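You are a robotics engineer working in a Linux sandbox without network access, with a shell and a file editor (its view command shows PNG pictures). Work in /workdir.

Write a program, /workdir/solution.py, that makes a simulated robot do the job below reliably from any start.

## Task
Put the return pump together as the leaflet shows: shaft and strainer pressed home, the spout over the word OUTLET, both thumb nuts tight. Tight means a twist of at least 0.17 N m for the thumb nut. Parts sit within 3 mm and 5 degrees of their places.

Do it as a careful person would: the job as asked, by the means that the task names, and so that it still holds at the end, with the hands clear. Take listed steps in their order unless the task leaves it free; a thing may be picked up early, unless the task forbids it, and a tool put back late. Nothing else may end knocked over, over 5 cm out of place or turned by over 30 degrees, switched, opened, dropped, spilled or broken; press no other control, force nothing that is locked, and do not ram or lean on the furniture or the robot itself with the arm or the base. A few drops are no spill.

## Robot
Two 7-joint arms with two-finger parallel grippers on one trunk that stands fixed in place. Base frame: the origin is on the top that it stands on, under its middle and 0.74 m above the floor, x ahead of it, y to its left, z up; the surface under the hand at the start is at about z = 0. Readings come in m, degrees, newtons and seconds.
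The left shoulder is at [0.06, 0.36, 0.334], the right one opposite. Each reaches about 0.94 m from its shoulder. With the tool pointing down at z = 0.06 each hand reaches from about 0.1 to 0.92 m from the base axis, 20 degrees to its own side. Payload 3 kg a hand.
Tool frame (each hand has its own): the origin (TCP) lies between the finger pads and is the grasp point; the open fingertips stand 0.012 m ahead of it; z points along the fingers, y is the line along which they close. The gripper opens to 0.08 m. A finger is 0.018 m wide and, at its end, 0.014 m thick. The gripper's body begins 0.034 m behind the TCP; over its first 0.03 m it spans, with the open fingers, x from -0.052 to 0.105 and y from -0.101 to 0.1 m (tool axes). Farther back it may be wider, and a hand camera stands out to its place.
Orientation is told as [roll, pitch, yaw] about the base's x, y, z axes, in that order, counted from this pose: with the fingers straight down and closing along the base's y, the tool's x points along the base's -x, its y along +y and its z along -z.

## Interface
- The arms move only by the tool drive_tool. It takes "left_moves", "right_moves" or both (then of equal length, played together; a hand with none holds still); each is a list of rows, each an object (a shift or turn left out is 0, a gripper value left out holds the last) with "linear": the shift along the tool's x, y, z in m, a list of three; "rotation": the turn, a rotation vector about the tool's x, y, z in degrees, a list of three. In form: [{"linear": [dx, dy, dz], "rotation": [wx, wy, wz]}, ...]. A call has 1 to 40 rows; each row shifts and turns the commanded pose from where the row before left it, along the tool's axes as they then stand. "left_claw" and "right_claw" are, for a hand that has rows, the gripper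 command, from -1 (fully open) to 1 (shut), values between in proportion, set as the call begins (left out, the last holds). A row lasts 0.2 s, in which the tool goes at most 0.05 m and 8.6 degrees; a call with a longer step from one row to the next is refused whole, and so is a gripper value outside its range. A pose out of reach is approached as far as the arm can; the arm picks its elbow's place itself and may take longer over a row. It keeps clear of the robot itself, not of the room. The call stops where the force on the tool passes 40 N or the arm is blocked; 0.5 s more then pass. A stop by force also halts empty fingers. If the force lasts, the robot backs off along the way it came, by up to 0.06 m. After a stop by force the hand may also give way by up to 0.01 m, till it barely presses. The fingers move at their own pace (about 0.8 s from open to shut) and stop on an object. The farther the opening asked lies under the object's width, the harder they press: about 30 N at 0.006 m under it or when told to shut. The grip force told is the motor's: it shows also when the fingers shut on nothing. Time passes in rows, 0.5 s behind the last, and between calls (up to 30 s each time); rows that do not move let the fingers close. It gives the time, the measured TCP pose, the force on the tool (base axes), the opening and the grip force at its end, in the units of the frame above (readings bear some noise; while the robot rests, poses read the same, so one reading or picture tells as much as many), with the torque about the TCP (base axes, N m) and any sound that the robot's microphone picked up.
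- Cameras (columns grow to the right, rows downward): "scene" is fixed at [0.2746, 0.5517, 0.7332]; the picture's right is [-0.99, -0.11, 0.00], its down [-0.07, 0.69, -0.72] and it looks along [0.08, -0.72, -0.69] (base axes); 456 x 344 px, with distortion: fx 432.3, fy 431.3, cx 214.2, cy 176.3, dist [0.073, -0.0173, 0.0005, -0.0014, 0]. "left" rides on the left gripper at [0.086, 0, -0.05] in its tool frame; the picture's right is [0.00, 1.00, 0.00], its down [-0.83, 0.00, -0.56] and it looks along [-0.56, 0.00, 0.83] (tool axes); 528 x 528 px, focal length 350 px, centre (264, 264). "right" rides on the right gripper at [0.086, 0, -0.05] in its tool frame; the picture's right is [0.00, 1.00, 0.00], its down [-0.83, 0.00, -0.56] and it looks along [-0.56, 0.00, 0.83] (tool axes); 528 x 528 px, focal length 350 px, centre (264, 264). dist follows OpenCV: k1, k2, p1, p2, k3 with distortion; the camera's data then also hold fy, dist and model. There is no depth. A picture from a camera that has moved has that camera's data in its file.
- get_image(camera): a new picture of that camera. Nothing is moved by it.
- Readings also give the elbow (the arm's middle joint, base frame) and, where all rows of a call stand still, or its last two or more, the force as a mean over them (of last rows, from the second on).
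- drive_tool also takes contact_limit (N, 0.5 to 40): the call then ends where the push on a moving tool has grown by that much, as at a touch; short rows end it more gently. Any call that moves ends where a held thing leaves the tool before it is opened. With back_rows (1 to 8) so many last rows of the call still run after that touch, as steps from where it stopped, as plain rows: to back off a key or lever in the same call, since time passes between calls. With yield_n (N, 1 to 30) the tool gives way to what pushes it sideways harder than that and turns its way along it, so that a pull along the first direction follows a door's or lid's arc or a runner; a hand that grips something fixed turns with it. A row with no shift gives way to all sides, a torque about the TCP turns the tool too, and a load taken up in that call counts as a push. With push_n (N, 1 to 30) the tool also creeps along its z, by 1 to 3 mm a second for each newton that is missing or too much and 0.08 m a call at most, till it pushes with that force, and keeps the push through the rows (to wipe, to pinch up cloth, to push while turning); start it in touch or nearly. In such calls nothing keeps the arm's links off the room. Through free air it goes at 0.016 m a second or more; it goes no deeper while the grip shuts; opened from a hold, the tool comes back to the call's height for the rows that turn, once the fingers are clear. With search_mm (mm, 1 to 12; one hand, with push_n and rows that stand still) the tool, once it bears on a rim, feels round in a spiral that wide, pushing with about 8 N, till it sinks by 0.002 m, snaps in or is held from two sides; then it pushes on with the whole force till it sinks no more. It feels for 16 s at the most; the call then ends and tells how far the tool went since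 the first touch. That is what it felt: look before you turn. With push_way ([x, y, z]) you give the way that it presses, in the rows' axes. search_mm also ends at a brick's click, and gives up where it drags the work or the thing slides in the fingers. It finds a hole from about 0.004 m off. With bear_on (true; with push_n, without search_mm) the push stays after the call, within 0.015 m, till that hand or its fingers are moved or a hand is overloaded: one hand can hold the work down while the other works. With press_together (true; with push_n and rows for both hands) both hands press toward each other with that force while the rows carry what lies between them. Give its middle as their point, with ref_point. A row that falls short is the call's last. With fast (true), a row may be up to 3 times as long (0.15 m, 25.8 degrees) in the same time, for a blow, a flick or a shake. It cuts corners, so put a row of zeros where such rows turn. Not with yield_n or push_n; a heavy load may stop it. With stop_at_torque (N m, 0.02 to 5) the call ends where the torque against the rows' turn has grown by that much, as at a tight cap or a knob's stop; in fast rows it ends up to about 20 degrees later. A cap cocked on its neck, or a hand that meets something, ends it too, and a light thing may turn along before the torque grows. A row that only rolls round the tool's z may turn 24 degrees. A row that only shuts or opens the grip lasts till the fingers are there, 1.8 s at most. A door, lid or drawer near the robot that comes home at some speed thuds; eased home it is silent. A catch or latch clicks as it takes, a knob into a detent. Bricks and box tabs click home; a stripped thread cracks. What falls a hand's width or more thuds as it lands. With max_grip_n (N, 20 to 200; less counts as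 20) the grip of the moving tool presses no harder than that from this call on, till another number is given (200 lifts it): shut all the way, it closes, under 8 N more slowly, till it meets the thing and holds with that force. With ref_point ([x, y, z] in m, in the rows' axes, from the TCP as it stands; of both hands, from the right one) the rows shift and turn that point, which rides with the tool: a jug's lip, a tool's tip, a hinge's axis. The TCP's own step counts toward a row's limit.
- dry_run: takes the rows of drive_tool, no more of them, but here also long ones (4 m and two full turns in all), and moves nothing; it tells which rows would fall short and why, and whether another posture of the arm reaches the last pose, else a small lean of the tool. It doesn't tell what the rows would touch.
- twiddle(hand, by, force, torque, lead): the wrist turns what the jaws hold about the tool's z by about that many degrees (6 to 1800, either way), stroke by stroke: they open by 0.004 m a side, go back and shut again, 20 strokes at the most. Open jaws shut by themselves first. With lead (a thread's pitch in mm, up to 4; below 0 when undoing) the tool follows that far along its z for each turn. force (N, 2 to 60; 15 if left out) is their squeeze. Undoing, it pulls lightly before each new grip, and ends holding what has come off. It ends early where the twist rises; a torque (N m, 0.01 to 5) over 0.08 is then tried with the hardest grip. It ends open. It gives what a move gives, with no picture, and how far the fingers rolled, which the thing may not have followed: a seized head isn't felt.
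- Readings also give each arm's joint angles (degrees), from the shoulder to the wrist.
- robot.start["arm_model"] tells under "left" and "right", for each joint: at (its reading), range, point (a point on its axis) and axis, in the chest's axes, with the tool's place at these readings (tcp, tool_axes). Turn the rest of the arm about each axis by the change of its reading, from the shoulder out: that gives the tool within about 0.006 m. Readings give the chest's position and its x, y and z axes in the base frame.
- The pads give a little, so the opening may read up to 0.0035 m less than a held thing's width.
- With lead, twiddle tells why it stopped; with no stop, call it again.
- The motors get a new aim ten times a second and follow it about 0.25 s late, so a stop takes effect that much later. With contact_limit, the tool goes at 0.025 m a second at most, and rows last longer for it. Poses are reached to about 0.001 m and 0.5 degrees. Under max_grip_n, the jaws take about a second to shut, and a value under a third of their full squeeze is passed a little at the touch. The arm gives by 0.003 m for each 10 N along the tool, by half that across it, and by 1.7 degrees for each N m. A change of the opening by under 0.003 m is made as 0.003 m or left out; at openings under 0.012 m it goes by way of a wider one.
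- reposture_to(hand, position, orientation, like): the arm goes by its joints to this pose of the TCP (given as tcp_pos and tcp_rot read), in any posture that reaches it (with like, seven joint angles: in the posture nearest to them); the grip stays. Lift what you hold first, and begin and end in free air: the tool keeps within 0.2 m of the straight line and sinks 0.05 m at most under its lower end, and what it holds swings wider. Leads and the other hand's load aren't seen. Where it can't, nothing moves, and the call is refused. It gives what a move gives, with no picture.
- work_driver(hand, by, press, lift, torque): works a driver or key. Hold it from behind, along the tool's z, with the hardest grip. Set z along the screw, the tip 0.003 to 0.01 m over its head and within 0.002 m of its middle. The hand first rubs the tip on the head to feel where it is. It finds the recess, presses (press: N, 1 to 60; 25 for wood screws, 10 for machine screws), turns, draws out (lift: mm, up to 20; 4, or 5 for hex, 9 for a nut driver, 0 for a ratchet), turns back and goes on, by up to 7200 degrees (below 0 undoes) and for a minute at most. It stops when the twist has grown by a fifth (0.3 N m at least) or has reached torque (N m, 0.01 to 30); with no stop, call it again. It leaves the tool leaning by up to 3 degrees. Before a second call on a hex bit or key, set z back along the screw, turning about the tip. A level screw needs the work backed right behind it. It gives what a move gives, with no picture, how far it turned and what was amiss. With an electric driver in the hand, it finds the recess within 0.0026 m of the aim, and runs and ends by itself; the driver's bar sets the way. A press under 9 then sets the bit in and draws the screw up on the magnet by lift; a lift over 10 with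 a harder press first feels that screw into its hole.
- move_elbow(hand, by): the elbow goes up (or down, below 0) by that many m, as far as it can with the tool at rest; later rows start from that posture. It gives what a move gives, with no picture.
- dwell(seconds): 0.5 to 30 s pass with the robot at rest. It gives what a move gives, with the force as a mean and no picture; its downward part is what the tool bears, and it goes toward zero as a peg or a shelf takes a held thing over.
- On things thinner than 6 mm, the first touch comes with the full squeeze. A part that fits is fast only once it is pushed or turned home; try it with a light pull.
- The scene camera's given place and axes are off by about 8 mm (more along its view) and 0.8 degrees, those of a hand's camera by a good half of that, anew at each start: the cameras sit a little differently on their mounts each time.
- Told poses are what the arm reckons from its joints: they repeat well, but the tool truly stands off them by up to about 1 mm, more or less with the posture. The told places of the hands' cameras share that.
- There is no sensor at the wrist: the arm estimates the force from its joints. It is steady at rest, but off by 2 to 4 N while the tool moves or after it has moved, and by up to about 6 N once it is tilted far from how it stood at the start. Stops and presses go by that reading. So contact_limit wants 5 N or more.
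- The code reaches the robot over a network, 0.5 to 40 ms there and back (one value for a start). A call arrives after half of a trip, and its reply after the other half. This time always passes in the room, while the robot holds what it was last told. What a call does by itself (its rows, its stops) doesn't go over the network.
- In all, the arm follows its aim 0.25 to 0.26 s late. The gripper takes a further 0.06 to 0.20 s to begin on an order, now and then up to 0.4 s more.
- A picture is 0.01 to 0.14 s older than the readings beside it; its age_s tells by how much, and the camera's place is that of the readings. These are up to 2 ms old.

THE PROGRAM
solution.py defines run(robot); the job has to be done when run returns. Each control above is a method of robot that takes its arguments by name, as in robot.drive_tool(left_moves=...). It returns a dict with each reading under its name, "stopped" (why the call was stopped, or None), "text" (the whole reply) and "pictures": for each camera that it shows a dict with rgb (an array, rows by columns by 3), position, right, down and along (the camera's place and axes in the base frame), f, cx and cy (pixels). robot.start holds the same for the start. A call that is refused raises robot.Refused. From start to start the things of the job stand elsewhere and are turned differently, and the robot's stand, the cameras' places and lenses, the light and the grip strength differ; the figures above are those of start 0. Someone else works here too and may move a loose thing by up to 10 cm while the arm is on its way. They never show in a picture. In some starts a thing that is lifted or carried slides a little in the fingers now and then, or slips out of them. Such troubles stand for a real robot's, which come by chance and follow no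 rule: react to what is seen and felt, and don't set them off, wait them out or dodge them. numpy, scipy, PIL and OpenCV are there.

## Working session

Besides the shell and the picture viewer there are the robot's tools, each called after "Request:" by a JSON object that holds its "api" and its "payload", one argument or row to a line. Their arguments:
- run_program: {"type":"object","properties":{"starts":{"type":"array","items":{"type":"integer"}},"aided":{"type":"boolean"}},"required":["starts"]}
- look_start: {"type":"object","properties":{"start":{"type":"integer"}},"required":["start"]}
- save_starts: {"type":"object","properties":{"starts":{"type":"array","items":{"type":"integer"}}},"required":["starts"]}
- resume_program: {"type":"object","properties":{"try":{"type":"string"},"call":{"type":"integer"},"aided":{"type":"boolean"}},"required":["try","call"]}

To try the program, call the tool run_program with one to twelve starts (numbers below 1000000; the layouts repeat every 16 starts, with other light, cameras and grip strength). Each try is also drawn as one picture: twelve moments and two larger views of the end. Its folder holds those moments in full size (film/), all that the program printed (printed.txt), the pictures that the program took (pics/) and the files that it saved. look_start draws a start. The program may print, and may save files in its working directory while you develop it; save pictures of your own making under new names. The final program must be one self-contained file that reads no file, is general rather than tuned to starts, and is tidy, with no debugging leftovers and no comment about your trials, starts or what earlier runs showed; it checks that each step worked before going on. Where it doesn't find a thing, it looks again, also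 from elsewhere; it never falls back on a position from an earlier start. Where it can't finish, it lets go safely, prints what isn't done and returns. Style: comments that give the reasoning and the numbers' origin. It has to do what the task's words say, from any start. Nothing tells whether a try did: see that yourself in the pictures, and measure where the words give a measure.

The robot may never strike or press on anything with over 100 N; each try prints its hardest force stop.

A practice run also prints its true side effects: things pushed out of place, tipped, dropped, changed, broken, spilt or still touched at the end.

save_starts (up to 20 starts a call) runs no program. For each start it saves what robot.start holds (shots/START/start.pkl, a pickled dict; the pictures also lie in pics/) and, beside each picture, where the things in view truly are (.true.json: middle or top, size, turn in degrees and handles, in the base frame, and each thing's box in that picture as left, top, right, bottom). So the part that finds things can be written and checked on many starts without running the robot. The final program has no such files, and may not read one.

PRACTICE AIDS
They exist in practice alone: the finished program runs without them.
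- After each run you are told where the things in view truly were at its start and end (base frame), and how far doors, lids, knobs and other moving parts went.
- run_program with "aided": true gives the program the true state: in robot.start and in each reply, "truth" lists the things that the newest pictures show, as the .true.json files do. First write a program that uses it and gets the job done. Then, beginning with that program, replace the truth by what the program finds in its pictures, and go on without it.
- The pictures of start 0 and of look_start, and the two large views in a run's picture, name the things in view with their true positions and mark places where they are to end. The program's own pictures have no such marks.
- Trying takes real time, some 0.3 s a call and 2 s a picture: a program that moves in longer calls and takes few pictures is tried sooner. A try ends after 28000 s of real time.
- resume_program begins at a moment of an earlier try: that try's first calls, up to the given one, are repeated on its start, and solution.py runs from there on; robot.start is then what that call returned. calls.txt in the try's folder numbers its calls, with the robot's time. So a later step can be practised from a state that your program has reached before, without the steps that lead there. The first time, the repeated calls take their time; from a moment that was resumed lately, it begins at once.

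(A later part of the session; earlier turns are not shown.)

```bash
cd /workdir && cat src/h_look.py
```

```text
# ------------------------------------------------------------------ finding everything
# What of the robot itself could be taken for a part: the trunk, and the plates under the arms.
ROBOT_BLOCKERS = [box_skin(low, high, 1) for low, high in (
    ((-0.065, -0.052, 0), (0.045, 0.052, 0.08)), ((-0.135, -0.035, 0.07), (0.075, 0.035, 0.115)),
    ((-0.14, -0.022, 0.1), (0.01, 0.022, 0.5)),
    ((-0.1, 0.26, 0), (0.085, 0.46, 0.02)), ((-0.1, -0.46, 0), (0.085, -0.26, 0.02)))]
SPHERE = unit(np.array([n for n in itertools.product((-1, 0, 1), repeat=3) if any(n)], float))
BENCH = (-0.05, -0.75), (0.7, 0.75)  # as far as the hands can work
# Views of the left hand that cover its half of the bench from 0.5 m: place, azimuths and elevation.
ANY_AZIMUTH = range(0, 360, 30)
SURVEY = [((0.2, 0.62), ANY_AZIMUTH, 90), ((0.32, 0.38), ANY_AZIMUTH, 90), ((0.5, 0.15), (-30, 0, 30), 62),
          ((0.34, 0.1), ANY_AZIMUTH, 90), ((0.14, -0.12), (180,), 75)]
# True things mostly score 0.7 to 1 in settle(); other things of their colour mostly stay under 0.55.
SURE, PLAIN = 0.7, 0.55
# On its seat a part scores 0.7 or more; the pump's own round edges can lend an absent one 0.5.
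SEATED = 0.62


class Watcher(Planner):
    """Knows where the things are, and looks again where they no longer are."""

    def __init__(self, robot):
        super().__init__(robot)
        self.mounts = {hand: Mount() for hand in HANDS}
        self.body = Thing("pump body", BODY, (BLACK, 70, 80, 90))
        self.holder = Thing("holder", HOLDER, (WOOD, 10, 80, 100))
        self.parts = pump_parts()
        self.shaft, self.impeller, self.ring, self.cover, *self.nuts, self.strainer = self.parts
        self.leaflet = None
        # Until the leaflet is found, it may stand anywhere ahead.
        self.obstacles["leaflet"] = [Convex.box(pose(), (0.3, -0.6, 0), (0.8, 0.6, 0.27))]

    def picture(self, hand):
        picture = self.call("get_image", camera=hand)["pictures"][hand]
        limbs = [apply(self.tool(other(hand)), points)
                 for points in HAND_BOXES + np.split(finger_skin(self.gap(other(hand))), 2)]
        for arm, shown in ((hand, BALL_LINK <= 3), (other(hand), ~BALL_IS_HAND)):
            centres = self.arms[arm].balls(self.joints(arm))[0]
            limbs += [centre + 1.05 * radius * SPHERE for centre, radius in zip(centres[shown], BALL_RADIUS[shown])]
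        return View(picture, self.mounts[hand], self.tool(hand), self.gap(hand), limbs)

    def look(self, target, distance, directions, hands=HANDS):
        """A picture of a point from the handiest of some (azimuth, elevation) directions; None if there is none."""
        options = []
        for hand, (azimuth, elevation) in itertools.product(hands, directions):
            tool = viewpoint(target, distance, azimuth, elevation)
            if self.hand_room(tool, OPEN) > 0.02:
                options.append((*self.best_posture(hand, [tool]), hand, tool))
        roomy = (option for option in sorted(options, key=lambda option: option[0]) if option[0] < 6
                 and self.arm_room(option[2], option[1], True, self.parked(other(option[2]), option[3][:3, 3])) > 0.02)
        for _, joints, hand, tool in itertools.islice(roomy, 3):
            try:
                self.make_way(hand, tool[:3, 3])
                self.travel(hand, joints)
            except Trouble:
                continue
            self.fingers(hand, OPEN)
            return self.picture(hand)
        return None

    def note(self, thing, where):
        thing.where = where
        self.obstacles.pop(thing.name, None)
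        if where is not None:
            self.obstacles[thing.name], thing.last_seen = hull(thing.shape, where), thing.middle

    def blockers(self, *but, above=0.0):
        """Corner points of everything else that is known to rise above a level, and may hide a thing or pass for it."""
        known = [[apply(thing.where @ solid.frame, solid.corners) for solid in thing.shape.solids]
                 for thing in [self.body, self.holder] + self.parts if thing.where is not None and thing not in but]
        known = [[corners for corners in solids if corners[:, 2].max() > above] for solids in known]
        leaflet = [] if self.leaflet is None else [apply(self.leaflet, LEAFLET_CORNERS)]
        return [np.vstack(solids) for solids in known if solids] + ROBOT_BLOCKERS + leaflet

    # -- the first look round

    def survey(self, turned=0):
        """Pictures of the whole bench, one by one; None for a place that no camera gets to see."""
        for hand, side in zip(HANDS, (1, -1)):
            for (x, y), azimuths, elevation in SURVEY:
                target = np.r_[turn(EZ, turned)[:2, :2] @ (0.04, 0) + (x - 0.04, side * y), 0]
                yield self.look(target, 0.52, [(azimuth, elevation) for azimuth in azimuths], [hand])

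    def find_leaflet(self, views):
        """It is large, so coarse pictures do; it faces the robot, give or take 45 degrees."""
        views = [view.coarse(4) for view in views]
        guesses = [pose((0.56, 0, 0), turn(EZ, yaw)) for yaw in range(-135, -44, 5)]
        where = best_match(LEAFLET, guesses, views, [view.free() for view in views], (0.18, 0.42), 0.012)
        self.fit_leaflet(where, views, 0.01)

    def fit_leaflet(self, where, views, error):
        """As an obstacle it is widened by what the fit may be off."""
        where, support = fit(LEAFLET, where, views, [0.02, 0.02, 0, 0, 0, 5], reaches=(4, 3, 2))
        if support > 0.5:
            self.leaflet = where
            corners = LEAFLET_CORNERS + np.sign(LEAFLET_CORNERS) * error
            self.obstacles["leaflet"] = [Convex.around(where, corners, [(0, -0.267, 0.142), (0, 0.267, 0.055)])]

    def find_body(self, views):
        """The body, and each camera's mount from how the body looks in its different views."""
        found = search(self.body, [view.coarse(3) for view in views], *BENCH, self.blockers(self.body))
        if not found or found[0][1] < 0.35:
            raise Trouble("the pump body was not found")
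        self.note(self.body, found[0][0])
        for hand in HANDS:
            own = [view for view in views if view.mount is self.mounts[hand]]
            self.calibrate(hand, own, (9, 7, 5, 4, 3, 2))
            # Views from all round separate the camera's offset from the body's place.
            for side in (45, 135, 225, 315):
                view = self.look(apply(self.body.where, EZ * 0.07), 0.21,
                                 itertools.product((side - 30, side, side + 30), (55, 70)), [hand])
                own += [view] if view else []
                views += [view] if view else []
            self.calibrate(hand, own, (9, 7, 5, 4, 3, 2, 2))
            self.mounts[hand].known = True
        where, support = fit(BODY, self.body.where, views, [2 * MM] * 3 + [0, 0, 1], self.blockers(self.body))
        if support < 0.5:
            raise Trouble("the pictures of the pump body do not agree")
        self.note(self.body, self.outlet_side(where, views))

    def calibrate(self, hand, views, reaches):
        where, _ = fit(BODY, self.body.where, views, [5 * MM, 5 * MM, 1 * MM, 0, 0, 2], self.blockers(self.body),
                       reaches, mount=self.mounts[hand])
        self.note(self.body, where)

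    def outlet_side(self, where, views):
        """Turn the body's frame so that the white lettering on its black deck is on the -y side."""
        word = grid((-0.014, -0.0375), (0.014, -0.0325), 0.5 * MM).reshape(-1, 3) + EZ * DECK * MM
        frames = where, where @ pose(axes=turn(EZ, 180))
        mottled = np.zeros(2)
        for view in views:
            pixels = view.project(np.array([apply(frame, word) for frame in frames]))
            if view.sample(view.free(), pixels).min() > 0:
                mottled += view.sample(view.log, pixels).mean(2).std(1)
        if mottled.max() < 2 * mottled.min() or mottled.max() == 0:
            raise Trouble("the word OUTLET was not found")
        return frames[mottled.argmax()]

    def look_round(self):
        for hand in HANDS:
            self.glide(hand, shifted(self.tool(hand), EZ * max(0, 0.42 - self.tool(hand)[2, 3])))
        views = list(filter(None, self.survey()))
        self.find_leaflet(views)
        self.find_body(views)
        if self.leaflet is not None:
            self.fit_leaflet(self.leaflet, [view.coarse(2) for view in views], 4 * MM)  # the mounts are known now
        # Plain colours first: what is known is masked, and cannot be taken for the white nuts.
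        for part in [self.shaft, self.ring, self.cover, self.impeller, self.strainer] + self.nuts:
            self.spot(part, views, *BENCH)

    # -- loose parts

    def spot_holder(self, views, low, high):
        """The board alone looks much the same from both ends; the shaft and the ring tell them apart."""
        blockers = self.blockers(self.holder, self.shaft, self.ring)
        found = search(self.holder, views, np.array(low) - 0.06, np.array(high) + 0.06, blockers)
        if not found or found[0][1] < PLAIN:
            return
        ends = [found[0][0] @ pose(axes=turn(EZ, yaw)) for yaw in (0, 180)]
        if self.holder.where is not None and self.shaft.placed:
            return self.note(self.holder, min(ends, key=lambda end: apart(end, self.holder.where)[1]))
        laden = joined((HOLDER, pose()), (SHAFT_END, SHAFT_ON_HOLDER), (RING, RING_ON_HOLDER))
        fits = [rated_fit(laden, end, views, [2 * MM, 2 * MM, 0.3 * MM, 0, 0, 2], blockers) for end in ends]
        self.note(self.holder, max(fits, key=lambda pair: pair[1])[0])

    def round_about(self, part, where):
        """The blockers for a part in this pose; one that has fallen may lie on a board or on the deck."""
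        if part.has_fallen:
            return self.blockers(part, above=apply(where, part.shape.corners)[:, 2].min() + 0.024)
        return self.blockers(part, *([self.holder, self.ring] if part in (self.shaft, self.ring) else []))

    def refit(self, part, where, views):
        """A part's pose and score from a good guess. The shaft may stand in its holder's socket."""
        if part is self.shaft and where[2, 2] > 0.9 and self.holder.where is not None:
            shape = SHAFT.among(HOLDER, inverse(where) @ self.holder.where, by_tone=False)
            return rated_fit(shape, where, views, [2 * MM, 2 * MM, 0.3 * MM, 0, 0, 0],
                             self.blockers(part, self.holder, self.ring))
        blockers = self.round_about(part, where)
        fits = [settle(part, part.shape, where, views, blockers)]
        if not part.is_round and fits[0][1] < 0.8:
            fits += [settle(part, part.shape, where @ pose(axes=turn(EZ, yaw)), views, blockers)
                     for yaw in (-12, -6, 6, 12)]
        if part.has_fallen:
            fits.append(settle(part, part.shape.by_edges(), where, views, blockers))
        return max(fits, key=lambda pair: pair[1])

    def accept(self, part, where, views):
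        """Note a part that was found. A round one may be given any spin, so it gets the one that suits its grips."""
        if part is self.strainer:
            where = slots_last(where, views)
        if part is self.ring and self.holder.where is not None:
            across = unit(np.cross(where[:3, 2], self.holder.where[:3, 0]))  # some grips then fit between the rails
            where = pose(where[:3, 3], np.c_[np.cross(across, where[:3, 2]), across, where[:3, 2]])
        elif part.is_round:
            where = pose(where[:3, 3], turn(EZ, heading(where[:3, 2])) @ turn(EY, angle_between(where[:3, 2], EZ)))
        self.note(part, where)
        return True

    def spot(self, part, views, low, high):
        """Search a rectangle of the bench for a part, and note where it is; False if it does not show."""
        found, beside = [], [part]
        if part in (self.shaft, self.ring):
            beside += [self.holder, self.ring]
            self.spot_holder(views, low, high)
            if self.holder.where is not None:
                place = SHAFT_ON_HOLDER if part is self.shaft else RING_ON_HOLDER
                found = [self.refit(part, self.holder.where @ place, views)]
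        if not found or found[0][1] < PLAIN:
            found = search(part, views, low, high, self.blockers(*beside))
        return bool(found) and found[0][1] > PLAIN and self.accept(part, found[0][0], views)

    def suspects(self, part, view):
        """The poses in which a part that has fallen may lie, by one picture: on the bench or on the pump's deck."""
        seen = view.onto_level(np.array([(0, 0), (0, 1), (1, 0), (1, 1)]) * view.size, 0)[:, :2]
        bench = np.clip(seen.min(0), *BENCH), np.clip(seen.max(0), *BENCH)
        deck = self.body.middle[:2] - 0.05, self.body.middle[:2] + 0.05
        found = []
        for (area, level), by_tone in itertools.product(((bench, 0), (deck, DECK)), (True, False)):
            rests = {(lean, level) for lean, _ in part.rests}
            found += search(part, [view], *area, self.blockers(part, above=level * MM + 0.024), by_tone, rests)
        if part is self.shaft and self.holder.where is not None:
            found.append(self.refit(part, self.holder.where @ SHAFT_ON_HOLDER, [view]))
        return [where for where, score in sorted(found, key=lambda pair: -pair[1]) if score > 0.45]

    def close_views(self, point, elevations=(50, 70)):
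        """Pictures of a point from two different sides."""
        views, azimuths = [], ANY_AZIMUTH
        for distance in (0.2, 0.2, 0.3, 0.3):
            directions = [way for way in itertools.product(azimuths, elevations) if self.in_sight(point, *way)]
            view = self.look(point, distance, directions) if len(views) < 2 else None
            if view:
                views, azimuths = views + [view], heading(view.eye[:3, 2]) + np.arange(60, 301, 30)
        return views

    def can_rest(self, part, where):
        """A part that has fallen neither floats nor lies inside the pump; loose things it may have pushed away."""
        skin = apply(where, part.skin)
        inside = min(piece.distance(skin).min() for piece in self.obstacles[self.body.name]) < -3.5 * MM
        support = min([skin[:, 2].min()] + [piece.distance(skin).min() for piece in self.pieces([part.name])])
        return support < 5 * MM and not inside

    def inspect(self, part, where, eye):
        """A suspect's score, pose and pictures from close by. If it leans on a board, it is nearer to the eye."""
        middle, lying = apply(where, part.shape.middle), abs(where[2, 2]) < 0.9
        views = self.close_views(middle)
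        if not views:
            return 0.0, where, views
        best, score = self.refit(part, where, views)
        if part is self.shaft and not lying:
            return score, best, views
        score *= self.can_rest(part, best)
        if len(views) > 1 and score < 0.85:
            axes, blockers = level_axes(where), self.round_about(part, where)
            guesses = [pose(middle + (eye - middle) * rise / (eye - middle)[2],
                            axes @ turn(EX, roll) @ turn(EY, pitch) @ axes.T) @ pose(-middle) @ where
                       for rise in np.arange(0, 0.022, 0.003) for pitch in range(-18, 19, 6)
                       for roll in ((0,) if lying else range(-18, 19, 9))]
            small = [view.coarse(2) for view in views]
            masks = [view.free(blockers, length(middle - view.eye[:3, 3])) for view in small]
            for shape in (part.shape, part.shape.by_edges()):
                guess = best_match(shape, guesses, small, masks, 4.5 * MM, 1.5 * MM)
                leaning, rating = rated_fit(shape, guess, views, [2 * MM] * 3 + [4 * (not lying), 4, 4], blockers, axes)
                if rating - 0.05 > score and self.can_rest(part, leaning):
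                    best, score = leaning, rating - 0.05
        return score, best, views

    def views_for(self, part):
        """Pictures from above and from the sides of where a part last was, then of all the bench."""
        if part.last_seen is not None:
            for distance, azimuths, elevations in ((0.38, ANY_AZIMUTH, (90, 75)), (0.3, range(0, 180, 30), (70, 55)),
                                                   (0.3, range(180, 360, 30), (70, 55))):
                yield self.look(np.r_[part.last_seen[:2], 0], distance, itertools.product(azimuths, elevations))
        yield from self.survey(turned=self.random.uniform(0, 360))

    def find(self, part):
        """Look for a part that is not where it was; it may have been moved, or have fallen in any way."""
        self.note(part, None)
        part.has_fallen, inspected, best = True, [], (0.0,)
        for count, view in enumerate(filter(None, self.views_for(part))):
            # From above, the pump's own round edges look like a part on its seat, so it must show from the sides too.
            if self.spot_on_seat(part, [view]) and self.spot_on_seat(part, self.close_views(part.middle, (35, 50))):
                return
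            for where in self.suspects(part, view)[:3]:
                middle = apply(where, part.shape.middle)
                if best[0] < SURE and sum(length(middle - place) < 0.02 for place in inspected) < 2:
                    best = max(best, self.inspect(part, where, view.eye[:3, 3]), key=lambda found: found[0])
                    inspected.append(middle)
            # The more places have shown nothing better, the more a fair match counts.
            if best[0] > SURE - 0.025 * count and best[0] > PLAIN:
                return self.accept(part, *best[1:])
        raise Trouble(f"the {part.name} was not found")

    def still_there(self, part, view):
        """Refine a part's pose from close by; if it has been moved, search round there and say False."""
        where, score = self.refit(part, part.where, [view])
        shift, twist = apart(where, part.where)
        # Right where it is expected, less is needed to believe in it.
        if score > (0.35 if shift < 3 * MM else PLAIN) and shift < 8 * MM and twist < 15:
            self.note(part, where)
            return True
        if part.has_fallen or not self.spot(part, [view], part.middle[:2] - 0.13, part.middle[:2] + 0.13):
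            self.note(part, None)
        return False

    def neighbours_moved(self, part, view):
        """Other parts near this one may have been moved too, and the hand is to keep clear of them."""
        moved = False
        for neighbour in self.parts:
            if neighbour is part or neighbour.placed or neighbour.where is None:
                continue
            middle = neighbour.middle
            shown = view.sample(view.free(self.blockers(neighbour, self.holder)), view.project(neighbour.corners))
            if shown.min() > 0 and self.refit(neighbour, neighbour.where, [view])[1] < 0.35:
                self.spot(neighbour, [view], middle[:2] - 0.12, middle[:2] + 0.12)
                moved |= length(neighbour.middle - middle) > 8 * MM
        return moved

    # -- the pump as it grows

    def assembly(self, *but):
        """The body with the parts that are on it, in the body's frame."""
        return joined((BODY, pose()), *[(part.shape, inverse(self.body.where) @ part.where)
                                        for part in self.parts if part.placed and part not in but])

    def in_sight(self, point, azimuth, elevation):
        """Whether the pump leaves a point in sight for a camera that looks this way."""
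        eye = point - 0.2 * turn(EZ, azimuth) @ turn(EY, elevation) @ EX
        eye, point = apply(inverse(self.body.where), [eye, point])
        return self.assembly().first_hit(eye, point[None])[0][0] > 0.195

    def seen_body(self, views, blockers=(), but=()):
        """The body's pose as these pictures have it, with the arm's own error in this posture taken out."""
        where, _ = fit(self.assembly(*but), self.body.where, views, [1.2 * MM, 1.2 * MM, 0.6 * MM, 0, 0, 0.4],
                       [], (5, 4, 3, 2, 2), masks=[view.free(blockers) for view in views])
        return where

    def seen_on_pump(self, part, views, guess, spread):
        """Fit a part that is on the pump, from a guess in the body's frame; gives its pose there, and its score."""
        body = self.seen_body(views, [apply(self.body.where @ guess, part.shape.corners)] * (part is not self.ring),
                              [part])
        shapes = [part.shape.among(self.assembly(part), inverse(guess), by_tone) for by_tone in (True, False)]
        where, score = max((rated_fit(shape, body @ guess, views, spread) for shape in shapes), key=lambda pair: pair[1])
        return inverse(body) @ where, score

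    def spot_on_seat(self, part, views):
        """A part that has left the fingers over the pump may stand on its seat, at any level."""
        self.note(part, None)
        masks, levels = [view.free() for view in views], np.arange(part.seated, part.meets + MM, MM)
        scores = [match(part.shape.among(self.assembly(part), inverse(part.seat(level)), by_tone=False),
                        self.body.where @ part.seat(level), views, masks, np.zeros((1, 3)))[0][0] for level in levels]
        guess = part.seat(levels[np.argmax(scores)])
        where, score = self.seen_on_pump(part, views, guess, [MM, MM, MM, 2, 2, 2 * (not part.is_round)])
        if score > SEATED and length(where[:2, 3] - guess[:2, 3]) < 2 * MM and angle_between(where[:3, 2], EZ) < 5:
            self.note(part, self.body.where @ part.seat(where[2, 3]))
        return part.where is not None

    def is_started(self, part):
        """Whether a part stands on its seat's axis, low enough to be held there."""
        where = None if part.where is None else inverse(self.body.where) @ part.where
        return where is not None and length(where[:2, 3] - (part.x, 0)) < 2 * MM and where[2, 3] < part.meets + MM
```

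```bash
cd /workdir && cat src/g_plan.py src/i_carry.py
```

```text
# ------------------------------------------------------------------ choosing a hand and a grip
STAND_OFF = 0.06  # from this far before a grip, the hand's camera has the part in the middle of its picture
TIPS = np.array([[0.009, 0, 0.012], [-0.009, 0, 0.012]])  # the corners of the fingertips
# Costs of a plan: up to EASY no joint, obstacle or lean is near its limit; beyond HOPELESS it is not tried.
EASY, HOPELESS = 6.0, 16.0
# A way to take a part: the pose of the point between the pads, the part's width there, how far below that
# point the fingertips may reach, an extra cost, and how far behind that point the TCP stays.
Grip = collections.namedtuple("Grip", "pinch width depth cost back", defaults=[0.0])


def grip(height, tilt=0.0, spin=0.0):
    """A tool pose in a part's frame: the TCP on its axis, the fingers leaning about their closing line."""
    return pose(EZ * height, turn(EZ, spin) @ POINTING_DOWN @ turn(EY, tilt))


def centring_grips(part, where):
    """The grips that centre a part at rest between the pads; leaning ones reach no deeper than a straight one."""
    lying = abs(where[2, 2]) < 0.9
    tools = [where @ grip(part.grip_at, tilt, spin) for tilt in range(-180, 180, 15)
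             for spin in range(0, 360, 180 if lying else 30)]
    return [Grip(tool, part.width, np.inf if lying else 0.012, 0) for tool in tools
            if angle_between(tool[:3, 2], -EZ) < (62 if lying else 47)]


def pinches(ring, where):
    """Squeezed from outside the ring gives way, so it is pinched by its wall, 5 mm from the fingertips."""
    walls = [where @ grip(ring.grip_at, 0, spin) @ pose(EY * side * RING.solids[0].radius)
             for spin in range(0, 360, 15) for side in (1, -1)]
    return [Grip(wall @ pose(axes=turn(EY, tilt)), ring.width, 0.008, 0, back=0.007)
            for wall in walls for tilt in range(-45, 46, 15)]


def rough_grips(part, where):
    """Grips from any side, which serve to get a part that is not upright out of a corner; it may twist as they close."""
    if where[2, 2] > 0.9 or part.shape in (RING, COVER):
        return []
    skin, middle, found = apply(where, part.skin), part.shape.middle[2], []
    # Beyond these leans the camera, or the gripper's back, meets the bench.
    for spin, tilt in itertools.product(range(0, 360, 15), (-50, -25, 0, 25, 50)):
        axes = level_axes(where) @ turn(EZ, spin) @ POINTING_DOWN @ turn(EY, tilt)
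        lengthwise = abs(axes[:, 1] @ where[:3, 2]) > 0.6
        if part.shape is STRAINER and lengthwise:
            continue  # a finger would go into its open end, and carry it off
        for along in (0, 0.01 - middle, middle - 0.01) if middle > 0.025 and not lengthwise else (0,):
            point = apply(where, EZ * (middle + along))
            local = (skin - point) @ axes
            between_pads = local[np.abs(local[:, 0]) < 0.011, 1]
            for depth, aside in itertools.product((np.inf, 5 * MM), (0, 0.01, -0.01)):
                width = np.ptp(between_pads) + 2 * abs(aside)
                centre = point + axes[:, 1] * ((between_pads.min() + between_pads.max()) / 2 + aside)
                cost = 1 + 3 * abs(np.sin(np.radians(2 * spin))) + (depth < np.inf) + 200 * abs(aside) + 30 * abs(along)
                found += [Grip(pose(centre, axes), width, depth, cost)] * int(width < OPEN - 0.012)
    return found


def lean_cost(tool, lying):
    """A part that lies has to be turned upright, so leaning by 45 degrees at both ends is normal for it."""
    return (angle_between(tool[:3, 2], -EZ) / (60 if lying else 45)) ** 2


def lifted(tool, part, held, level):
    """The tool pose raised until the part in it, and the fingers, are at least at this level."""
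    lowest = min(apply(tool @ inverse(held), part.shape.corners)[:, 2].min(), tool[2, 3] - 0.02)
    return shifted(tool, EZ * max(0.0, level - lowest))


class Plan:
    """One hand takes a part where it has a certain width, and brings it to a target pose."""

    def __init__(self, cost, hand=None, held=None, width=0.0):
        self.cost, self.hand, self.width = cost, hand, width
        self.target, self.is_relay, self.troubles, self.sink = None, False, 0, 0.0
        self.held = held  # the tool's pose in the part's frame
        # Wide enough for some millimetres of error; inside the ring there is less room.
        self.opening = min(OPEN, width + (0.012 if width < 0.005 else 0.018))

    def by(self, hand):
        plan = copy.copy(self)
        plan.hand = hand
        return plan


class Planner(Mover):
    def __init__(self, robot):
        super().__init__(robot)
        self.setbacks = []  # (hand, tool pose) of grips and seats that did not work out
        self.costs = {}  # of the ways weighed for the present choice

    def misses(self, hand, tool):
        """How often much the same pose of this hand has not worked out."""
        gaps = [apart(failed, tool) for who, failed in self.setbacks if who == hand]
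        return sum(distance < 0.03 and angle < 25 for distance, angle in gaps)

    def options(self, part, where, grips=None):
        """Plans that begin with these grips, each raised until the fingers clear the bench, boards and rails."""
        grips = (pinches if part.shape is RING else centring_grips)(part, where) if grips is None else grips
        corners, plans = apply(where, part.shape.corners), []
        supports = [piece for piece in self.pieces([part.name])
                    if piece.top < corners[:, 2].min() + 0.012 and piece.distance(corners).min() < 0.04]
        for pinch, width, depth, cost, back in grips:
            tool, plan = pinch @ pose((0, 0, -back)), Plan(cost, width=width)
            tips = apply(tool, TIPS)[:, 2].min()
            raised = max(0, pinch[2, 3] - depth - tips, 0.5 * MM - tips)
            fingers = apply(tool, np.vstack([finger_skin(plan.opening), finger_skin(width)]))
            for piece in supports:
                over = piece.distance(fingers * (1, 1, 0) + EZ * (piece.top - MM)) < 0.5 * MM
                raised = max(raised, piece.top + 0.5 * MM - fingers[over, 2].min(initial=1))
            plan.held, bite = inverse(where) @ shifted(tool, EZ * raised), pinch[2, 3] - tips - raised
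            if bite > MM and part.hull.distance(apply(plan.held, HAND_SKIN)).min() > 4 * MM:
                # With little of the pads below the part's middle, the fingers are to feel for what is under it.
                plan.sink = 3 * MM if bite < 4 * MM else 0.0
                plan.cost += lean_cost(tool, abs(where[2, 2]) < 0.9) * (1 + shortfall(bite, 6 * MM) * 4)
                plan.cost += 3 * shortfall(bite, 6 * MM)
                plans += [plan.by(hand) for hand in HANDS]
        return plans

    def way_to_grip(self, tool):
        """Free air, stand-off and grip."""
        stand_off = tool @ pose((0, 0, -STAND_OFF))
        return [shifted(stand_off, EZ * max(0.03, TRAVEL_FLOOR + 0.05 - stand_off[2, 3])), stand_off, tool]

    def way_to_target(self, part, held, target):
        """Free air and target."""
        tool = target @ held
        level = max([TRAVEL_FLOOR] + [piece.top + 0.028 for piece in self.pieces([part.name])
                                      if piece.distance(target[:3, 3] * (1, 1, 0) + EZ * (piece.top - MM)) < 0.05])
        return [lifted(tool, part, held, level), tool]

    def way_cost(self, hand, part, way, opening):
        key = hand, len(way), opening, (way[-1].round(3) + 0.0).tobytes()
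        if key not in self.costs:
            tools = [way[-2]] + [shifted(way[-1], EZ * rise) for rise in (2 * MM, 0.04)]
            room = min(self.hand_room(tool, opening, [part.name]) for tool in tools)
            self.costs[key] = np.inf if room < 1.5 * MM else (
                self.best_posture(hand, way, start=READY)[0] + 2 * shortfall(room, 0.012)
                + 2 * self.misses(hand, way[-1]))
        return self.costs[key]

    def plan_target(self, part, taken, targets, best):
        """A better plan than the best so far, with this grip and one of some target poses, or else that one."""
        for target in targets:
            tool = target @ taken.held
            cost = taken.cost + lean_cost(tool, abs(taken.held[2, 2]) < 0.8)
            if cost + 0.4 < best.cost and angle_between(tool[:3, 2], -EZ) < 65:
                way = self.way_to_target(part, taken.held, target)
                cost += self.way_cost(taken.hand, part, way, taken.width + 0.008)
                if cost < best.cost:
                    best = copy.copy(taken)
                    best.cost, best.target = cost, target
        return best

    def plan(self, part, where, options, targets, worst):
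        """The cheapest of some grips with one of some target poses, if one costs less than the worst."""
        best = Plan(worst)
        for taken in sorted(map(copy.copy, options), key=lambda plan: plan.cost):
            downward = any(angle_between((target @ taken.held)[:3, 2], -EZ) < 65 for target in targets)
            if downward and taken.cost + 1.0 < best.cost:
                taken.cost += self.way_cost(taken.hand, part, self.way_to_grip(where @ taken.held), taken.opening)
                best = self.plan_target(part, taken, targets, best)
        return best if best.hand else None

    def free_places(self, part, near, count):
        """Places on the bench, well inside its edges and reach, with room all round; the nearest first."""
        points = grid((0.2, -0.33), (0.44, 0.33), 0.03).reshape(-1, 3) + EZ * 0.009
        room = np.min([piece.distance(points) for piece in self.pieces([part.name]) + TRUNK], 0)
        cost = length(points - near) + 3 * np.clip(0.11 - room, 0, None)
        places = []
        for point in points[room > 0.05][cost[room > 0.05].argsort()]:
            if all(length(point[:2] - place) > 0.1 for place in places):
                places.append(point[:2])
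        return places[:count]

    def choose(self, part, seats):
        """Straight to its seat if that goes well; else first to where the part can be taken better."""
        self.costs, options = {}, self.options(part, part.where)
        best = self.plan(part, part.where, options, seats, HOPELESS)
        if best and best.cost < EASY:
            return best
        # Setting a part down needs no precision, so an awkward grip counts for less there.
        worst = best.cost - 2.5 if best else HOPELESS
        options += self.options(part, part.where, rough_grips(part, part.where))
        # What lies is laid down again, and the rest as it was at first.
        upright = part.where[2, 2]
        lean = next((lean for lean, _ in part.rests if lean % 180 and abs(upright) < 0.9), part.rests[0][0])
        for place in self.free_places(part, part.middle, 3):
            for yaw in range(0, 360 if lean or not part.is_round else 1, 45):
                rest = part.resting(place, yaw, lean)
                onward = self.plan(part, rest, self.options(part, rest), seats, min(worst, EASY))
                # The hand cannot lean far enough to lay down what stands on its head, but it can tip it past its balance.
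                laid = part.resting(place, yaw, 125) if upright < -0.9 else rest
                relay = onward and self.plan(part, part.where, options, part.spun(laid) if abs(upright) > 0.9 else [laid],
                                             min(HOPELESS, (worst - onward.cost) * 3))
                if relay:
                    best, worst, relay.is_relay = relay, onward.cost + relay.cost / 3, True
            if worst < EASY - 1:
                break
        return best


# ------------------------------------------------------------------ taking, carrying and putting down
TOUCH = 7.0  # N; the force reading itself wanders by up to 4 N while the tool moves


class Carrier(Watcher):
    def __init__(self, robot):
        super().__init__(robot)
        self.carried = None  # the plan of the part that is in a hand

    def holds(self, hand):
        """Whether anything is between the shut fingers: empty ones read 0, a pinched ring 2 mm or more."""
        if self.now[hand + "_grasp_force"] < 10:
            self.fingers(hand, 0)  # a stop by force halts the fingers where they are
        return self.gap(hand) > MM

    def check_hold(self, plan):
        """The pads give by up to 3.5 mm. A part that is only to be laid elsewhere may be held in any way."""
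        if not self.holds(plan.hand):
            raise Trouble("it has left the fingers")
        gap = self.gap(plan.hand)
        if not plan.is_relay and not min(0.7 * plan.width, plan.width - 4 * MM) < gap < plan.width + 4 * MM:
            plan.is_relay = True
            raise Trouble("it sits askew in the fingers")

    def reach(self, part):
        """Bring a hand to just before a grip, and give its plan; None if things are not where they were thought."""
        plan = self.choose(part, part.seats(self.body.where))
        if plan is None:
            self.note(part, None)
            raise Trouble("no grip on it is in reach")
        hand = plan.hand
        self.go(hand, self.way_to_grip(part.where @ plan.held))
        self.fingers(hand, OPEN)
        view = self.picture(hand)
        if not self.still_there(part, view) or self.neighbours_moved(part, view):
            return None
        way = self.way_to_grip(part.where @ plan.held)
        self.fingers(hand, plan.opening)
        if not self.in_reach(hand, *way):
            self.setbacks.append((hand, way[-1]))
            return None
        self.glide(hand, *way[:2])
        if self.still_there(part, self.picture(hand)):
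            return plan
        self.withdraw(hand)
        return None

    def take(self, part, plan):
        hand, tool = plan.hand, part.where @ plan.held
        self.line(hand, self.way_to_grip(tool)[1], shifted(tool, EZ * plan.sink), step=3 * MM, contact_limit=TOUCH + 3)
        if plan.sink and self.aim[hand] is not None:
            self.line(hand, shifted(tool, -EZ * plan.sink), step=MM, contact_limit=TOUCH)
            self.line(hand, self.tool(hand))
        arrived = apart(self.tool(hand), tool)[0] < 3 * MM + plan.sink / 3
        if arrived:
            self.fingers(hand, 0)
        narrowest = 0.3 * part.width if plan.is_relay else min(0.7 * part.width, part.width - 3.5 * MM)
        if not arrived or not narrowest < self.gap(hand) < min(plan.width + 4 * MM, plan.opening - 3 * MM):
            self.setbacks.append((hand, tool))
            self.fingers(hand, plan.opening)
            raise Trouble("the fingers did not get hold of it")
        self.carried, self.load[hand] = plan, apply(inverse(plan.held), part.shape.corners[::3])
        self.note(part, None)
        # First straight up, out of the shaft's socket.
        self.glide(hand, shifted(tool, EZ * (0.025 if part is self.shaft else 0.01)), step=4 * MM)
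        self.withdraw(hand)

    def withdraw(self, hand, skip=(), rise=0.0):
        """Into free air: straight up if there is room for that, else back along the fingers first."""
        start, ways = self.commanded(hand), []
        for corner in (start, start @ pose((0, 0, -STAND_OFF))):
            lowest = apply(corner, np.vstack([finger_skin(OPEN), HAND_SKIN, self.load[hand]]))[:, 2].min()
            ways.append([corner, shifted(corner, EZ * max(TRAVEL_FLOOR - lowest, start[2, 3] + rise - corner[2, 3], 0))])
        rooms = [min(self.hand_room(between(a, b, share), self.gap(hand), skip)
                     for a, b in ((start, way[0]), way) for share in (0.4, 0.7, 1)) for way in ways]
        if rooms[0] < 2 * MM and rooms[1] > rooms[0] + MM:
            ways = ways[1:]
        if apart(start, ways[0][-1])[0] > MM:
            shorter = [[way[0], between(*way, 0.6)] for way in ways]
            way = next((way for way in ways + shorter if self.in_reach(hand, *way)), ways[0])
            self.glide(hand, *way, step=0.012)

    def carry(self, part, plan):
        """To free air above the plan's target."""
        way = self.way_to_target(part, plan.held, plan.target)
        self.go(plan.hand, way)
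        if not self.in_reach(plan.hand, *way):
            self.setbacks.append((plan.hand, way[-1]))
            raise Trouble("the arm cannot bring it down there")
        self.glide(plan.hand, way[0])
        self.check_hold(plan)

    def let_go(self, part, plan):
        """Take the load off the arm first, or it would spring on as the fingers open."""
        hand = plan.hand
        self.line(hand, self.tool(hand), step=MM)
        self.fingers(hand, max(self.gap(hand) + 0.011, 0.0125) if part is not self.ring else 0.0125)
        self.carried, self.load[hand] = None, NO_LOAD
        self.note(part, self.tool(hand) @ inverse(plan.held))
        self.withdraw(hand, [part.name], rise=STAND_OFF)

    def set_down(self, part, plan):
        self.carry(part, plan)
        tool = plan.target @ plan.held
        # It may have slid or swung down in the fingers, so the last 40 mm are felt for.
        self.glide(plan.hand, shifted(tool, EZ * 0.04), step=0.012)
        self.line(plan.hand, shifted(tool, -EZ * MM), step=1.5 * MM, contact_limit=TOUCH)
        self.let_go(part, plan)
        self.note(part, plan.target)
        self.still_there(part, self.picture(plan.hand))

    def replan(self, part, targets, worst):
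        """Find the part in the hand the best of some targets; False if none costs less than the worst."""
        self.costs, self.carried.cost = {}, 0.0
        best = self.plan_target(part, self.carried, targets, Plan(worst))
        self.carried = best if best.hand else self.carried
        return best.hand is not None

    def put_aside(self, part):
        """Lay the part in the hand on a free place."""
        places = self.free_places(part, self.tool(self.carried.hand)[:3, 3], 4)
        self.carried.is_relay = True
        for lean, _ in part.rests:
            rests = [part.resting(place, yaw, lean) for place in places for yaw in range(0, 360, 30)]
            if self.replan(part, rests, HOPELESS):
                return self.set_down(part, self.carried)
        raise Trouble("there is no place to put it down")

    def recover(self, part):
        """After trouble both hands go up into free air; a part that is still held gets a new target."""
        plan = self.carried
        if plan and not self.holds(plan.hand):
            part.last_seen = self.tool(plan.hand)[:3, 3]
            self.carried, self.load[plan.hand] = None, NO_LOAD
        for hand in HANDS:
            self.withdraw(hand, [part.name])
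        if self.carried:
            plan.troubles += 1
            seats = part.seats(self.body.where)
            if plan.is_relay or plan.troubles > 2 or not self.replan(part, seats, HOPELESS):
                self.put_aside(part)
```

```bash
cd /workdir && cat src/j_fit.py src/k_screw.py src/z_run.py
```

```text
# ------------------------------------------------------------------ fitting a part to the pump
FIRM = 32.0  # N; push fits take up to 25 N, and the robot stops at 40 N
SIDEWAYS_GIVE = 0.15 * MM  # per N, as the arm itself gives across the tool


class Fitter(Carrier):
    def __init__(self, robot):
        super().__init__(robot)
        self.pump = None  # the body's pose, as the working hand's camera has it

    def over_seat(self, part, plan, level):
        """The tool pose that has the held part on its seat's axis, with its lower end at a level."""
        spin = self.body.where[:3, :3].T @ plan.target[:3, :3]
        return self.pump @ part.seat(level) @ pose(axes=spin) @ plan.held

    def level(self, plan):
        return (inverse(self.pump) @ self.tool(plan.hand) @ inverse(plan.held))[2, 3]

    def seen_in_hand(self, part, plan, views):
        """Between flat pads a part can only slide along them and swing about their closing line."""
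        tool = self.tool(plan.hand)
        shape = part.shape.among(self.assembly(), plan.held @ inverse(tool) @ self.pump, by_tone=False)
        slides = grid((-0.012, -0.012), (0.012, 0.012), MM).reshape(-1, 3)[:, [0, 2, 1]] @ tool[:3, :3].T
        swing_step = np.degrees(1.5 * MM / length(part.shape.corners - plan.held[:3, 3]).max())
        swings = np.arange(-round(22 / swing_step), round(22 / swing_step) + 1) * swing_step
        guesses = [tool @ pose(axes=turn(EY, swing)) @ inverse(plan.held) for swing in swings]
        small = [view.coarse(max(1, int(0.9 * MM / view.pixel_size(tool[:3, 3])))) for view in views]
        masks = [view.free(within=length(view.eye[:3, 3] - tool[:3, 3]) + 0.02) for view in small]
        scores = np.array([match(shape, guess, small, masks, slides)[0] for guess in guesses])
        # It most likely lies as it was taken, so a change has to show clearly.
        swing, slide = np.unravel_index((scores - 6 * length(slides) - np.abs(swings[:, None]) / 300).argmax(), scores.shape)
        guesses = [tool @ inverse(plan.held), shifted(guesses[swing], slides[slide])]
        spread = [1.5 * MM, 0.5 * MM, 1.5 * MM, 0.7, 2, 0.7]
        if not part.is_round:
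            # The cover is held by its round intake, which may also roll between the pads.
            guesses += [guess @ pose(axes=turn(EZ, spin)) for guess in guesses for spin in (-10, -5, 5, 10)]
            spread[3] = spread[5] = 2
        kept, *others = [rated_fit(shape, guess, views, spread, axes=tool[:3, :3]) for guess in guesses]
        moved = max(others, key=lambda pair: pair[1])
        return moved if moved[1] > kept[1] + 0.06 else kept

    def side_view(self, part, plan):
        """A hand's own camera sees a swing about its closing line end on; the other one can see it from the side."""
        where, across = self.tool(plan.hand) @ inverse(plan.held), heading(self.tool(plan.hand)[:3, 1])
        azimuths = [across + side + skew for side in (0, 180) for skew in (-50, -35, -15, 15, 35, 50)]
        for distance in (0.22, 0.28, 0.35):
            directions = [way for way in itertools.product(azimuths, (15, 30)) if self.in_sight(where[:3, 3], *way)]
            view = self.look(where[:3, 3], distance, directions, [other(plan.hand)])
            if view:
                self.make_way(plan.hand, where[:3, 3])
                body = self.seen_body([view], [apply(where, part.shape.corners)])
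                view.told = self.pump @ inverse(body) @ view.told
                return [view]
        return []

    def take_aim(self, part, plan, from_aside):
        """Part and pump are seen in the same pictures, so that the errors of arm and camera drop out."""
        hand = plan.hand
        views = [self.picture(hand)]
        self.check_hold(plan)
        self.pump = self.seen_body(views, [apply(self.tool(hand) @ inverse(plan.held), part.shape.corners)])
        where, score = self.seen_in_hand(part, plan, views)
        # In one picture alone a part that has swung looks much like one that has slid, the thin shaft most of all.
        shift, swing = apart(where @ plan.held, self.tool(hand))
        doubtful = part is self.shaft or shift > 3 * MM or swing > 4
        if from_aside or doubtful or score < PLAIN:
            views += self.side_view(part, plan)
            where, score = self.seen_in_hand(part, plan, views)
        if score > 0.4 and (len(views) > 1 or from_aside or not doubtful):
            plan.held = inverse(where) @ self.tool(hand)
        if self.hand_room(self.over_seat(part, plan, part.released), self.gap(hand) + 0.006, [part.name]) < -MM:
            plan.troubles += 2
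            raise Trouble("it has slid too far in the fingers")

    def feel_down(self, part, plan, level, aside=0.0):
        """Lower a part towards a level, until it touches something."""
        self.line(plan.hand, shifted(self.over_seat(part, plan, level), aside),
                  step=1.5 * MM, contact_limit=TOUCH, rest=3)

    def raise_to(self, plan, level):
        if self.level(plan) < level - MM:
            self.glide(plan.hand, shifted(self.tool(plan.hand), EZ * (level - self.level(plan))), step=3 * MM)

    def enter(self, part, plan, aside):
        """Lower a part this far beside its aim until it is in or stands on a rim; gives the force reading before."""
        hand, above = plan.hand, part.meets + 4 * MM
        self.raise_to(plan, above)
        self.line(hand, shifted(self.over_seat(part, plan, self.level(plan)), aside), step=3 * MM, contact_limit=TOUCH)
        self.feel_down(part, plan, above, aside)
        free = self.force(hand)
        if self.level(plan) < above + 2 * MM:
            # Friction in its joints keeps the arm up to 1 mm beside the commanded way; that is steered against.
            drift = (self.tool(hand) - self.commanded(hand))[:3, 3] * (1, 1, 0)
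            self.line(hand, shifted(self.commanded(hand), -drift))
            self.feel_down(part, plan, part.entered - 2 * MM * (part is not self.ring), aside - drift)
            if part is not self.ring:
                # The impeller rubs on the shaft from the start.
                self.push(plan, free, part.entered, lambda _: 26 if part is self.impeller else TOUCH)
        return free

    def gauge(self, nut, plan):
        """A nut goes only 2 mm onto its stud unturned, too little to go by a picture: its rim feels the stud's top."""
        self.enter(nut, plan, self.tool(plan.hand)[:3, 1] * (3.5 * MM, 3.5 * MM, 0))
        if nut.meets - 2.3 * MM < self.level(plan) < nut.meets + 4 * MM:
            self.pump = shifted(self.pump, EZ * (self.level(plan) - nut.meets))

    def feel_in(self, part, plan, tries):
        """Try the aim, then the likeliest places round it; gives the force reading in free air once the part is in."""
        hand, places = plan.hand, grid((-4 * MM,) * 2, (4 * MM,) * 2, 0.25 * MM).reshape(-1, 3)
        sight = unit((self.tool(hand) @ CAMERA_ON_TOOL)[:3, 2] * (1, 1, 0))
        doubt = length(places) - 0.3 * np.abs(places @ sight)  # a picture tells least along its line of sight
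        for _ in range(tries):
            aside = places[doubt.argmin()]
            free = self.enter(part, plan, aside)
            if self.level(plan) < part.entered + 3 * MM * (part is self.ring):
                return free
            # The chamfers catch a part from about 1 mm off, and just beyond that they push it towards the hole.
            touched = (self.tool(hand) - self.over_seat(part, plan, self.level(plan)))[:3, 3] * (1, 1, 0)
            doubt[(length(places - touched) < 1.4 * MM) | (length(places - aside) < 0.6 * MM)] = np.inf
            nudge = (self.force(hand) - free) * (1, 1, 0)
            doubt -= 0.15 * places @ nudge / max(length(nudge), 4)
        return None

    def push(self, plan, free, level, limit):
        """Push down in short strides, giving way sideways, to a level, a snap or a force that depends on the friction."""
        hand, snaps, friction = plan.hand, self.sounds.count("snap"), 0.0
        for _ in range(60):
            force, left = self.force(hand) - free, self.level(plan) - level
            if left > 6 * MM:
                friction = force[2]
            if left < 0 or force[2] > min(FIRM, limit(friction)):
                return
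            if self.sounds.count("snap") > snaps and limit(friction) >= FIRM:
                return
            sideways = force * (1, 1, 0)
            give = unit(sideways) * np.clip(length(sideways) - 2, 0, 6) * SIDEWAYS_GIVE
            # The arm gives by 1 mm for every 4 to 5 N, so a stride that meets a stop adds that much force.
            stride = np.clip(min(left - 8 * MM, (38 - force[2]) / 5 * MM), MM, 5 * MM)
            self.line(hand, shifted(self.commanded(hand), give - EZ * stride), step=MM, rest=3)

    def press(self, part, plan, free):
        """Bring a part that has entered right home: until it snaps in, or the force rises over its friction."""
        heard = len(self.sounds)
        if part.snaps:
            self.push(plan, free, part.seated - 6 * MM, lambda _: FIRM)
            return "snap" in self.sounds[heard:]
        # The impeller stops just short of the floor of its well: forced against that, it unseats the shaft.
        self.push(plan, free, part.released - 2 * MM * (part is not self.impeller), lambda friction: friction + 5)
        return self.level(plan) < part.released + 2 * MM

    def mount(self, part, plan):
        """Put the part in the hand on its seat and let go; False if it is on, but still has to be pressed home."""
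        hand, hover = plan.hand, max(part.meets, COLLAR_TOP * MM) + 12 * MM
        self.carry(part, plan)
        self.pump = self.body.where
        self.line(hand, self.over_seat(part, plan, hover), step=4 * MM, contact_limit=TOUCH)
        for from_aside, tries in ((False, 3), (True, 7)):
            self.take_aim(part, plan, from_aside)
            if part in self.nuts:
                self.gauge(part, plan)
            free = self.feel_in(part, plan, 1 if part is self.ring else tries)
            home = free is not None and (part is self.ring or self.press(part, plan, free))
            # Pulled off again, the impeller would take the shaft with it.
            if home or (free is not None and (part.snaps or part is self.impeller)):
                self.let_go(part, plan)
                return home
            self.raise_to(plan, hover)
        self.setbacks.append((hand, plan.target @ plan.held))
        raise Trouble("it does not go onto its seat")

    def confirm(self, part, hand, level):
        """See that a part sits at a level on its seat; in doubt, from two more sides."""
        guess = part.seat(level)
        views = [self.picture(hand)]
        for azimuths in (range(0, 180, 30), range(180, 360, 30), None):
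            where, score = self.seen_on_pump(part, views, guess, [1.5 * MM, 1.5 * MM, 2 * MM, 2, 2, 2 * (not part.is_round)])
            shift = length(apply(where, part.shape.middle) - apply(guess, part.shape.middle))
            if score > SEATED and shift < 2.5 * MM and angle_between(where[:3, 2], EZ) < 5:
                part.placed = True
                return self.note(part, self.body.where @ guess)
            if azimuths:
                view = self.look(apply(self.body.where @ guess, part.shape.corners[-1] * EZ), 0.17,
                                 itertools.product(azimuths, (40, 55)))
                views += [view] if view else []
        self.note(part, None)
        raise Trouble("it does not show on its seat")

    def next_step(self, part):
        """Do whatever brings a part nearer to its seat from where it is now."""
        level = part.released if part in self.nuts else part.seated
        if self.carried and self.carried.is_relay:
            self.set_down(part, self.carried)
        elif self.carried:
            hand = self.carried.hand
            if self.mount(part, self.carried):
                self.confirm(part, hand, level)
            else:
                self.spot_on_seat(part, [self.picture(hand)])
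        elif part.where is None:
            self.find(part)
        elif self.is_started(part):
            self.confirm(part, self.push_home(part), level)
        else:
            plan = self.reach(part)
            if plan:
                self.take(part, plan)

    def push_home(self, part):
        """Press on top of a part that stands on its seat, with the fingertips; gives the hand."""
        top = part.shape.corners[:, 2].max()
        plans = [Plan(0, hand, grip(top + TIPS[0, 2], 0, spin)) for hand in HANDS for spin in range(0, 360, 45)]
        ways = [[shifted(part.where @ plan.held, EZ * STAND_OFF), self.body.where @ part.seat(part.seated) @ plan.held]
                for plan in plans]
        plan, way = min(zip(plans, ways), key=lambda pair: self.best_posture(pair[0].hand, pair[1])[0])
        hand, plan.target = plan.hand, part.where
        self.go(hand, way)
        if part.snaps or part is self.impeller:
            # On the impeller the fingers leave room for the shaft between them.
            self.glide(hand, way[0], opening=0.0 if part.snaps else 0.012)
            self.pump, level = self.seen_body([self.picture(hand)]), self.level(plan) - STAND_OFF
            self.feel_down(part, plan, level + 5 * MM)
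            free = self.force(hand)
            self.feel_down(part, plan, part.seated)
            self.press(part, plan, free)
            self.glide(hand, way[0], step=0.01)
        self.fingers(hand, OPEN)
        return hand

    def fit_part(self, part):
        troubles, shaken = 0, False
        for _ in range(40):
            try:
                if shaken:
                    self.recover(part)
                shaken = False
                self.next_step(part)
            except Trouble as trouble:
                print(f"{part.name}: {trouble}")
                troubles, shaken = troubles + 1, True
            if part.placed or troubles > 10:
                break
        if not part.placed:
            raise Trouble(f"the {part.name} could not be fitted")


# ------------------------------------------------------------------ the thumb nuts
PITCH = 1.0 * MM  # from how far a nut sinks with each turn
# The fingers close across the line of the studs; rolled further than this they would meet the cover's intake.
SWING = 50
TIGHT = 0.17  # N m, as the task asks
HEAD_OPENING = 0.036


class Screwer(Fitter):
    def reach_nut(self, nut):
        """Bring open fingers down round a nut's head; gives the hand and its pose in the middle of a stroke."""
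        options = []
        for hand, spin in itertools.product(HANDS, (0, 180)):
            held = grip(32 * MM, 0, spin)
            rolls = [nut.where @ held @ pose(axes=turn(EZ, roll)) for roll in (-SWING, 0, SWING, 0)]
            way = [shifted(rolls[-1], EZ * STAND_OFF)] + rolls
            options.append((self.best_posture(hand, way)[0] + 2 * self.misses(hand, way[-1]), hand, held, way))
        _, hand, held, way = min(options, key=lambda option: option[0])
        self.setbacks.append((hand, way[-1]))  # until the work on the nut is done
        self.go(hand, way)
        if not self.in_reach(hand, way[0], way[-1], *way[1:]):
            raise Trouble("the arm cannot roll there")
        self.glide(hand, way[0], opening=HEAD_OPENING)
        tool = self.seen_body([self.picture(hand)]) @ inverse(self.body.where) @ nut.where @ held
        self.line(hand, shifted(tool, EZ * STAND_OFF), tool, step=4 * MM, contact_limit=TOUCH + 3)
        if apart(self.tool(hand), tool)[0] > 3 * MM:
            raise Trouble("the fingers met something beside it")
        return hand, tool

    def leave_nut(self, nut, hand, middle):
        self.glide(hand, middle)
        self.withdraw(hand, [nut.name], rise=STAND_OFF)
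        self.setbacks.pop()

    def grip_nut(self, hand, middle):
        """Roll back with open fingers, and shut them for the next stroke."""
        self.glide(hand, middle @ pose(axes=turn(EZ, -SWING)))
        self.fingers(hand, 0)
        if not 0.02 < self.gap(hand) < 0.027:
            raise Trouble("it is not between the fingers")

    def roll(self, hand, degrees, step, **options):
        count = int(np.ceil(degrees / step))
        return self.drive(hand, [{"linear": [0, 0, 0], "rotation": [0, 0, degrees / count]}] * count, **options)

    def run_down(self, nut):
        """Spin a nut down its stud to just above the cover, which one nut alone would tip on its seal."""
        hand, middle = self.reach_nut(nut)
        level, sinking = (inverse(self.body.where) @ nut.where)[2, 3], PITCH * 2 * SWING / 360
        for _ in range(round((level - nut.seated - 0.6 * MM) / sinking)):
            self.grip_nut(hand, middle)
            # A free nut stays well under this torque, even with the errors of a reading in motion.
            stopped = self.roll(hand, 2 * SWING, 20, stop_at_torque=0.4)["stopped"]
            self.fingers(hand, HEAD_OPENING)
            if not stopped:
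                level, middle = level - sinking, shifted(middle, -EZ * sinking)
                self.note(nut, self.body.where @ nut.seat(level))
        self.leave_nut(nut, hand, middle)
        where, score = self.seen_on_pump(nut, [self.picture(hand)], nut.seat(level), [MM, MM, 2 * MM, 2, 2, 0])
        if score > PLAIN and where[2, 3] > nut.seated + 2.5 * MM:
            self.note(nut, self.body.where @ nut.seat(where[2, 3]))
            raise Trouble("it has not run down its stud")

    def felt_stroke(self, hand):
        """Roll through a stroke in small steps, and give the twist after each."""
        twists = []
        for _ in range(2 * SWING // 10):
            if self.roll(hand, 10, 5)["stopped"]:
                raise Trouble("the fingers met something beside it")
            twists.append(-self.tool(hand)[:3, 2] @ self.now[hand + "_torque"])
        return np.sort(twists)

    def tighten(self, nut):
        """Turn a nut finger tight: until the pads slip round its head, which limits the twist to about 0.4 N m."""
        hand, middle = self.reach_nut(nut)
        self.glide(hand, middle @ pose(axes=turn(EZ, -SWING)))
        idle = np.median(self.felt_stroke(hand))  # what joint friction alone reads in this posture
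        hard_strokes = 0
        for _ in range(9):
            self.grip_nut(hand, middle)
            # Single readings scatter by 0.1 N m, so the three highest of a stroke count, and in two strokes.
            hard_strokes += self.felt_stroke(hand)[-3:].mean() - idle > TIGHT + 0.05
            self.fingers(hand, HEAD_OPENING)
            if hard_strokes == 2:
                self.note(nut, self.body.where @ nut.seat(nut.seated))
                return self.leave_nut(nut, hand, middle)
        raise Trouble("it does not come tight")

    def work_nut(self, work, nut):
        """Try some work on a nut up to three times, letting go in between; False if it never went through."""
        for _ in range(3):
            try:
                work(nut)
                return True
            except Trouble as trouble:
                print(f"{nut.name}: {trouble}")
                self.hands_off()
        return False

    def hands_off(self):
        for hand in HANDS:
            if self.tool(hand)[2, 3] < 0.15 and not len(self.load[hand]):
                self.fingers(hand, max(self.gap(hand), HEAD_OPENING))
                self.withdraw(hand, rise=STAND_OFF)


# ------------------------------------------------------------------ the whole job
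class Assembler(Screwer):
    def __init__(self, robot):
        super().__init__(robot)
        self.tight = []

    def assemble(self):
        self.look_round()
        self.fit_part(self.shaft)
        self.fit_part(self.impeller)
        if [sound for sound in self.sounds if sound in ("snap", "pop")][-1:] == ["pop"]:
            self.push_home(self.shaft)  # the impeller has pulled it out of its catch
        self.fit_part(self.ring)
        self.fit_part(self.cover)
        for nut in self.nuts:
            self.fit_part(nut)
            self.work_nut(self.run_down, nut)
        # The cover rocks on its seal, so the nut that was tightened first is tried again after the other.
        for nut in self.nuts[::-1] + self.nuts[1:]:
            if self.work_nut(self.tighten, nut):
                self.tight.append(nut)
        self.fit_part(self.strainer)

    def stand_back(self):
        """Put down what is still held, and take both hands away from the work."""
        if self.carried:
            self.put_aside(next(part for part in self.parts if not part.placed))
        for hand in HANDS:
            self.withdraw(hand, rise=0.03)

    def left_undone(self):
        return ([f"{part.name} not fitted" for part in self.parts if not part.placed]
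                + [f"{nut.name} not tight" for nut in self.nuts if nut not in self.tight])


def run(robot):
    assembler = Assembler(robot)
    for work in (assembler.assemble, assembler.stand_back):
        try:
            work()
        except Trouble as trouble:
            print(f"Stopped: {trouble}")
    undone = assembler.left_undone()
    print("Not done: " + ", ".join(undone) if undone else "The pump is assembled.")
```

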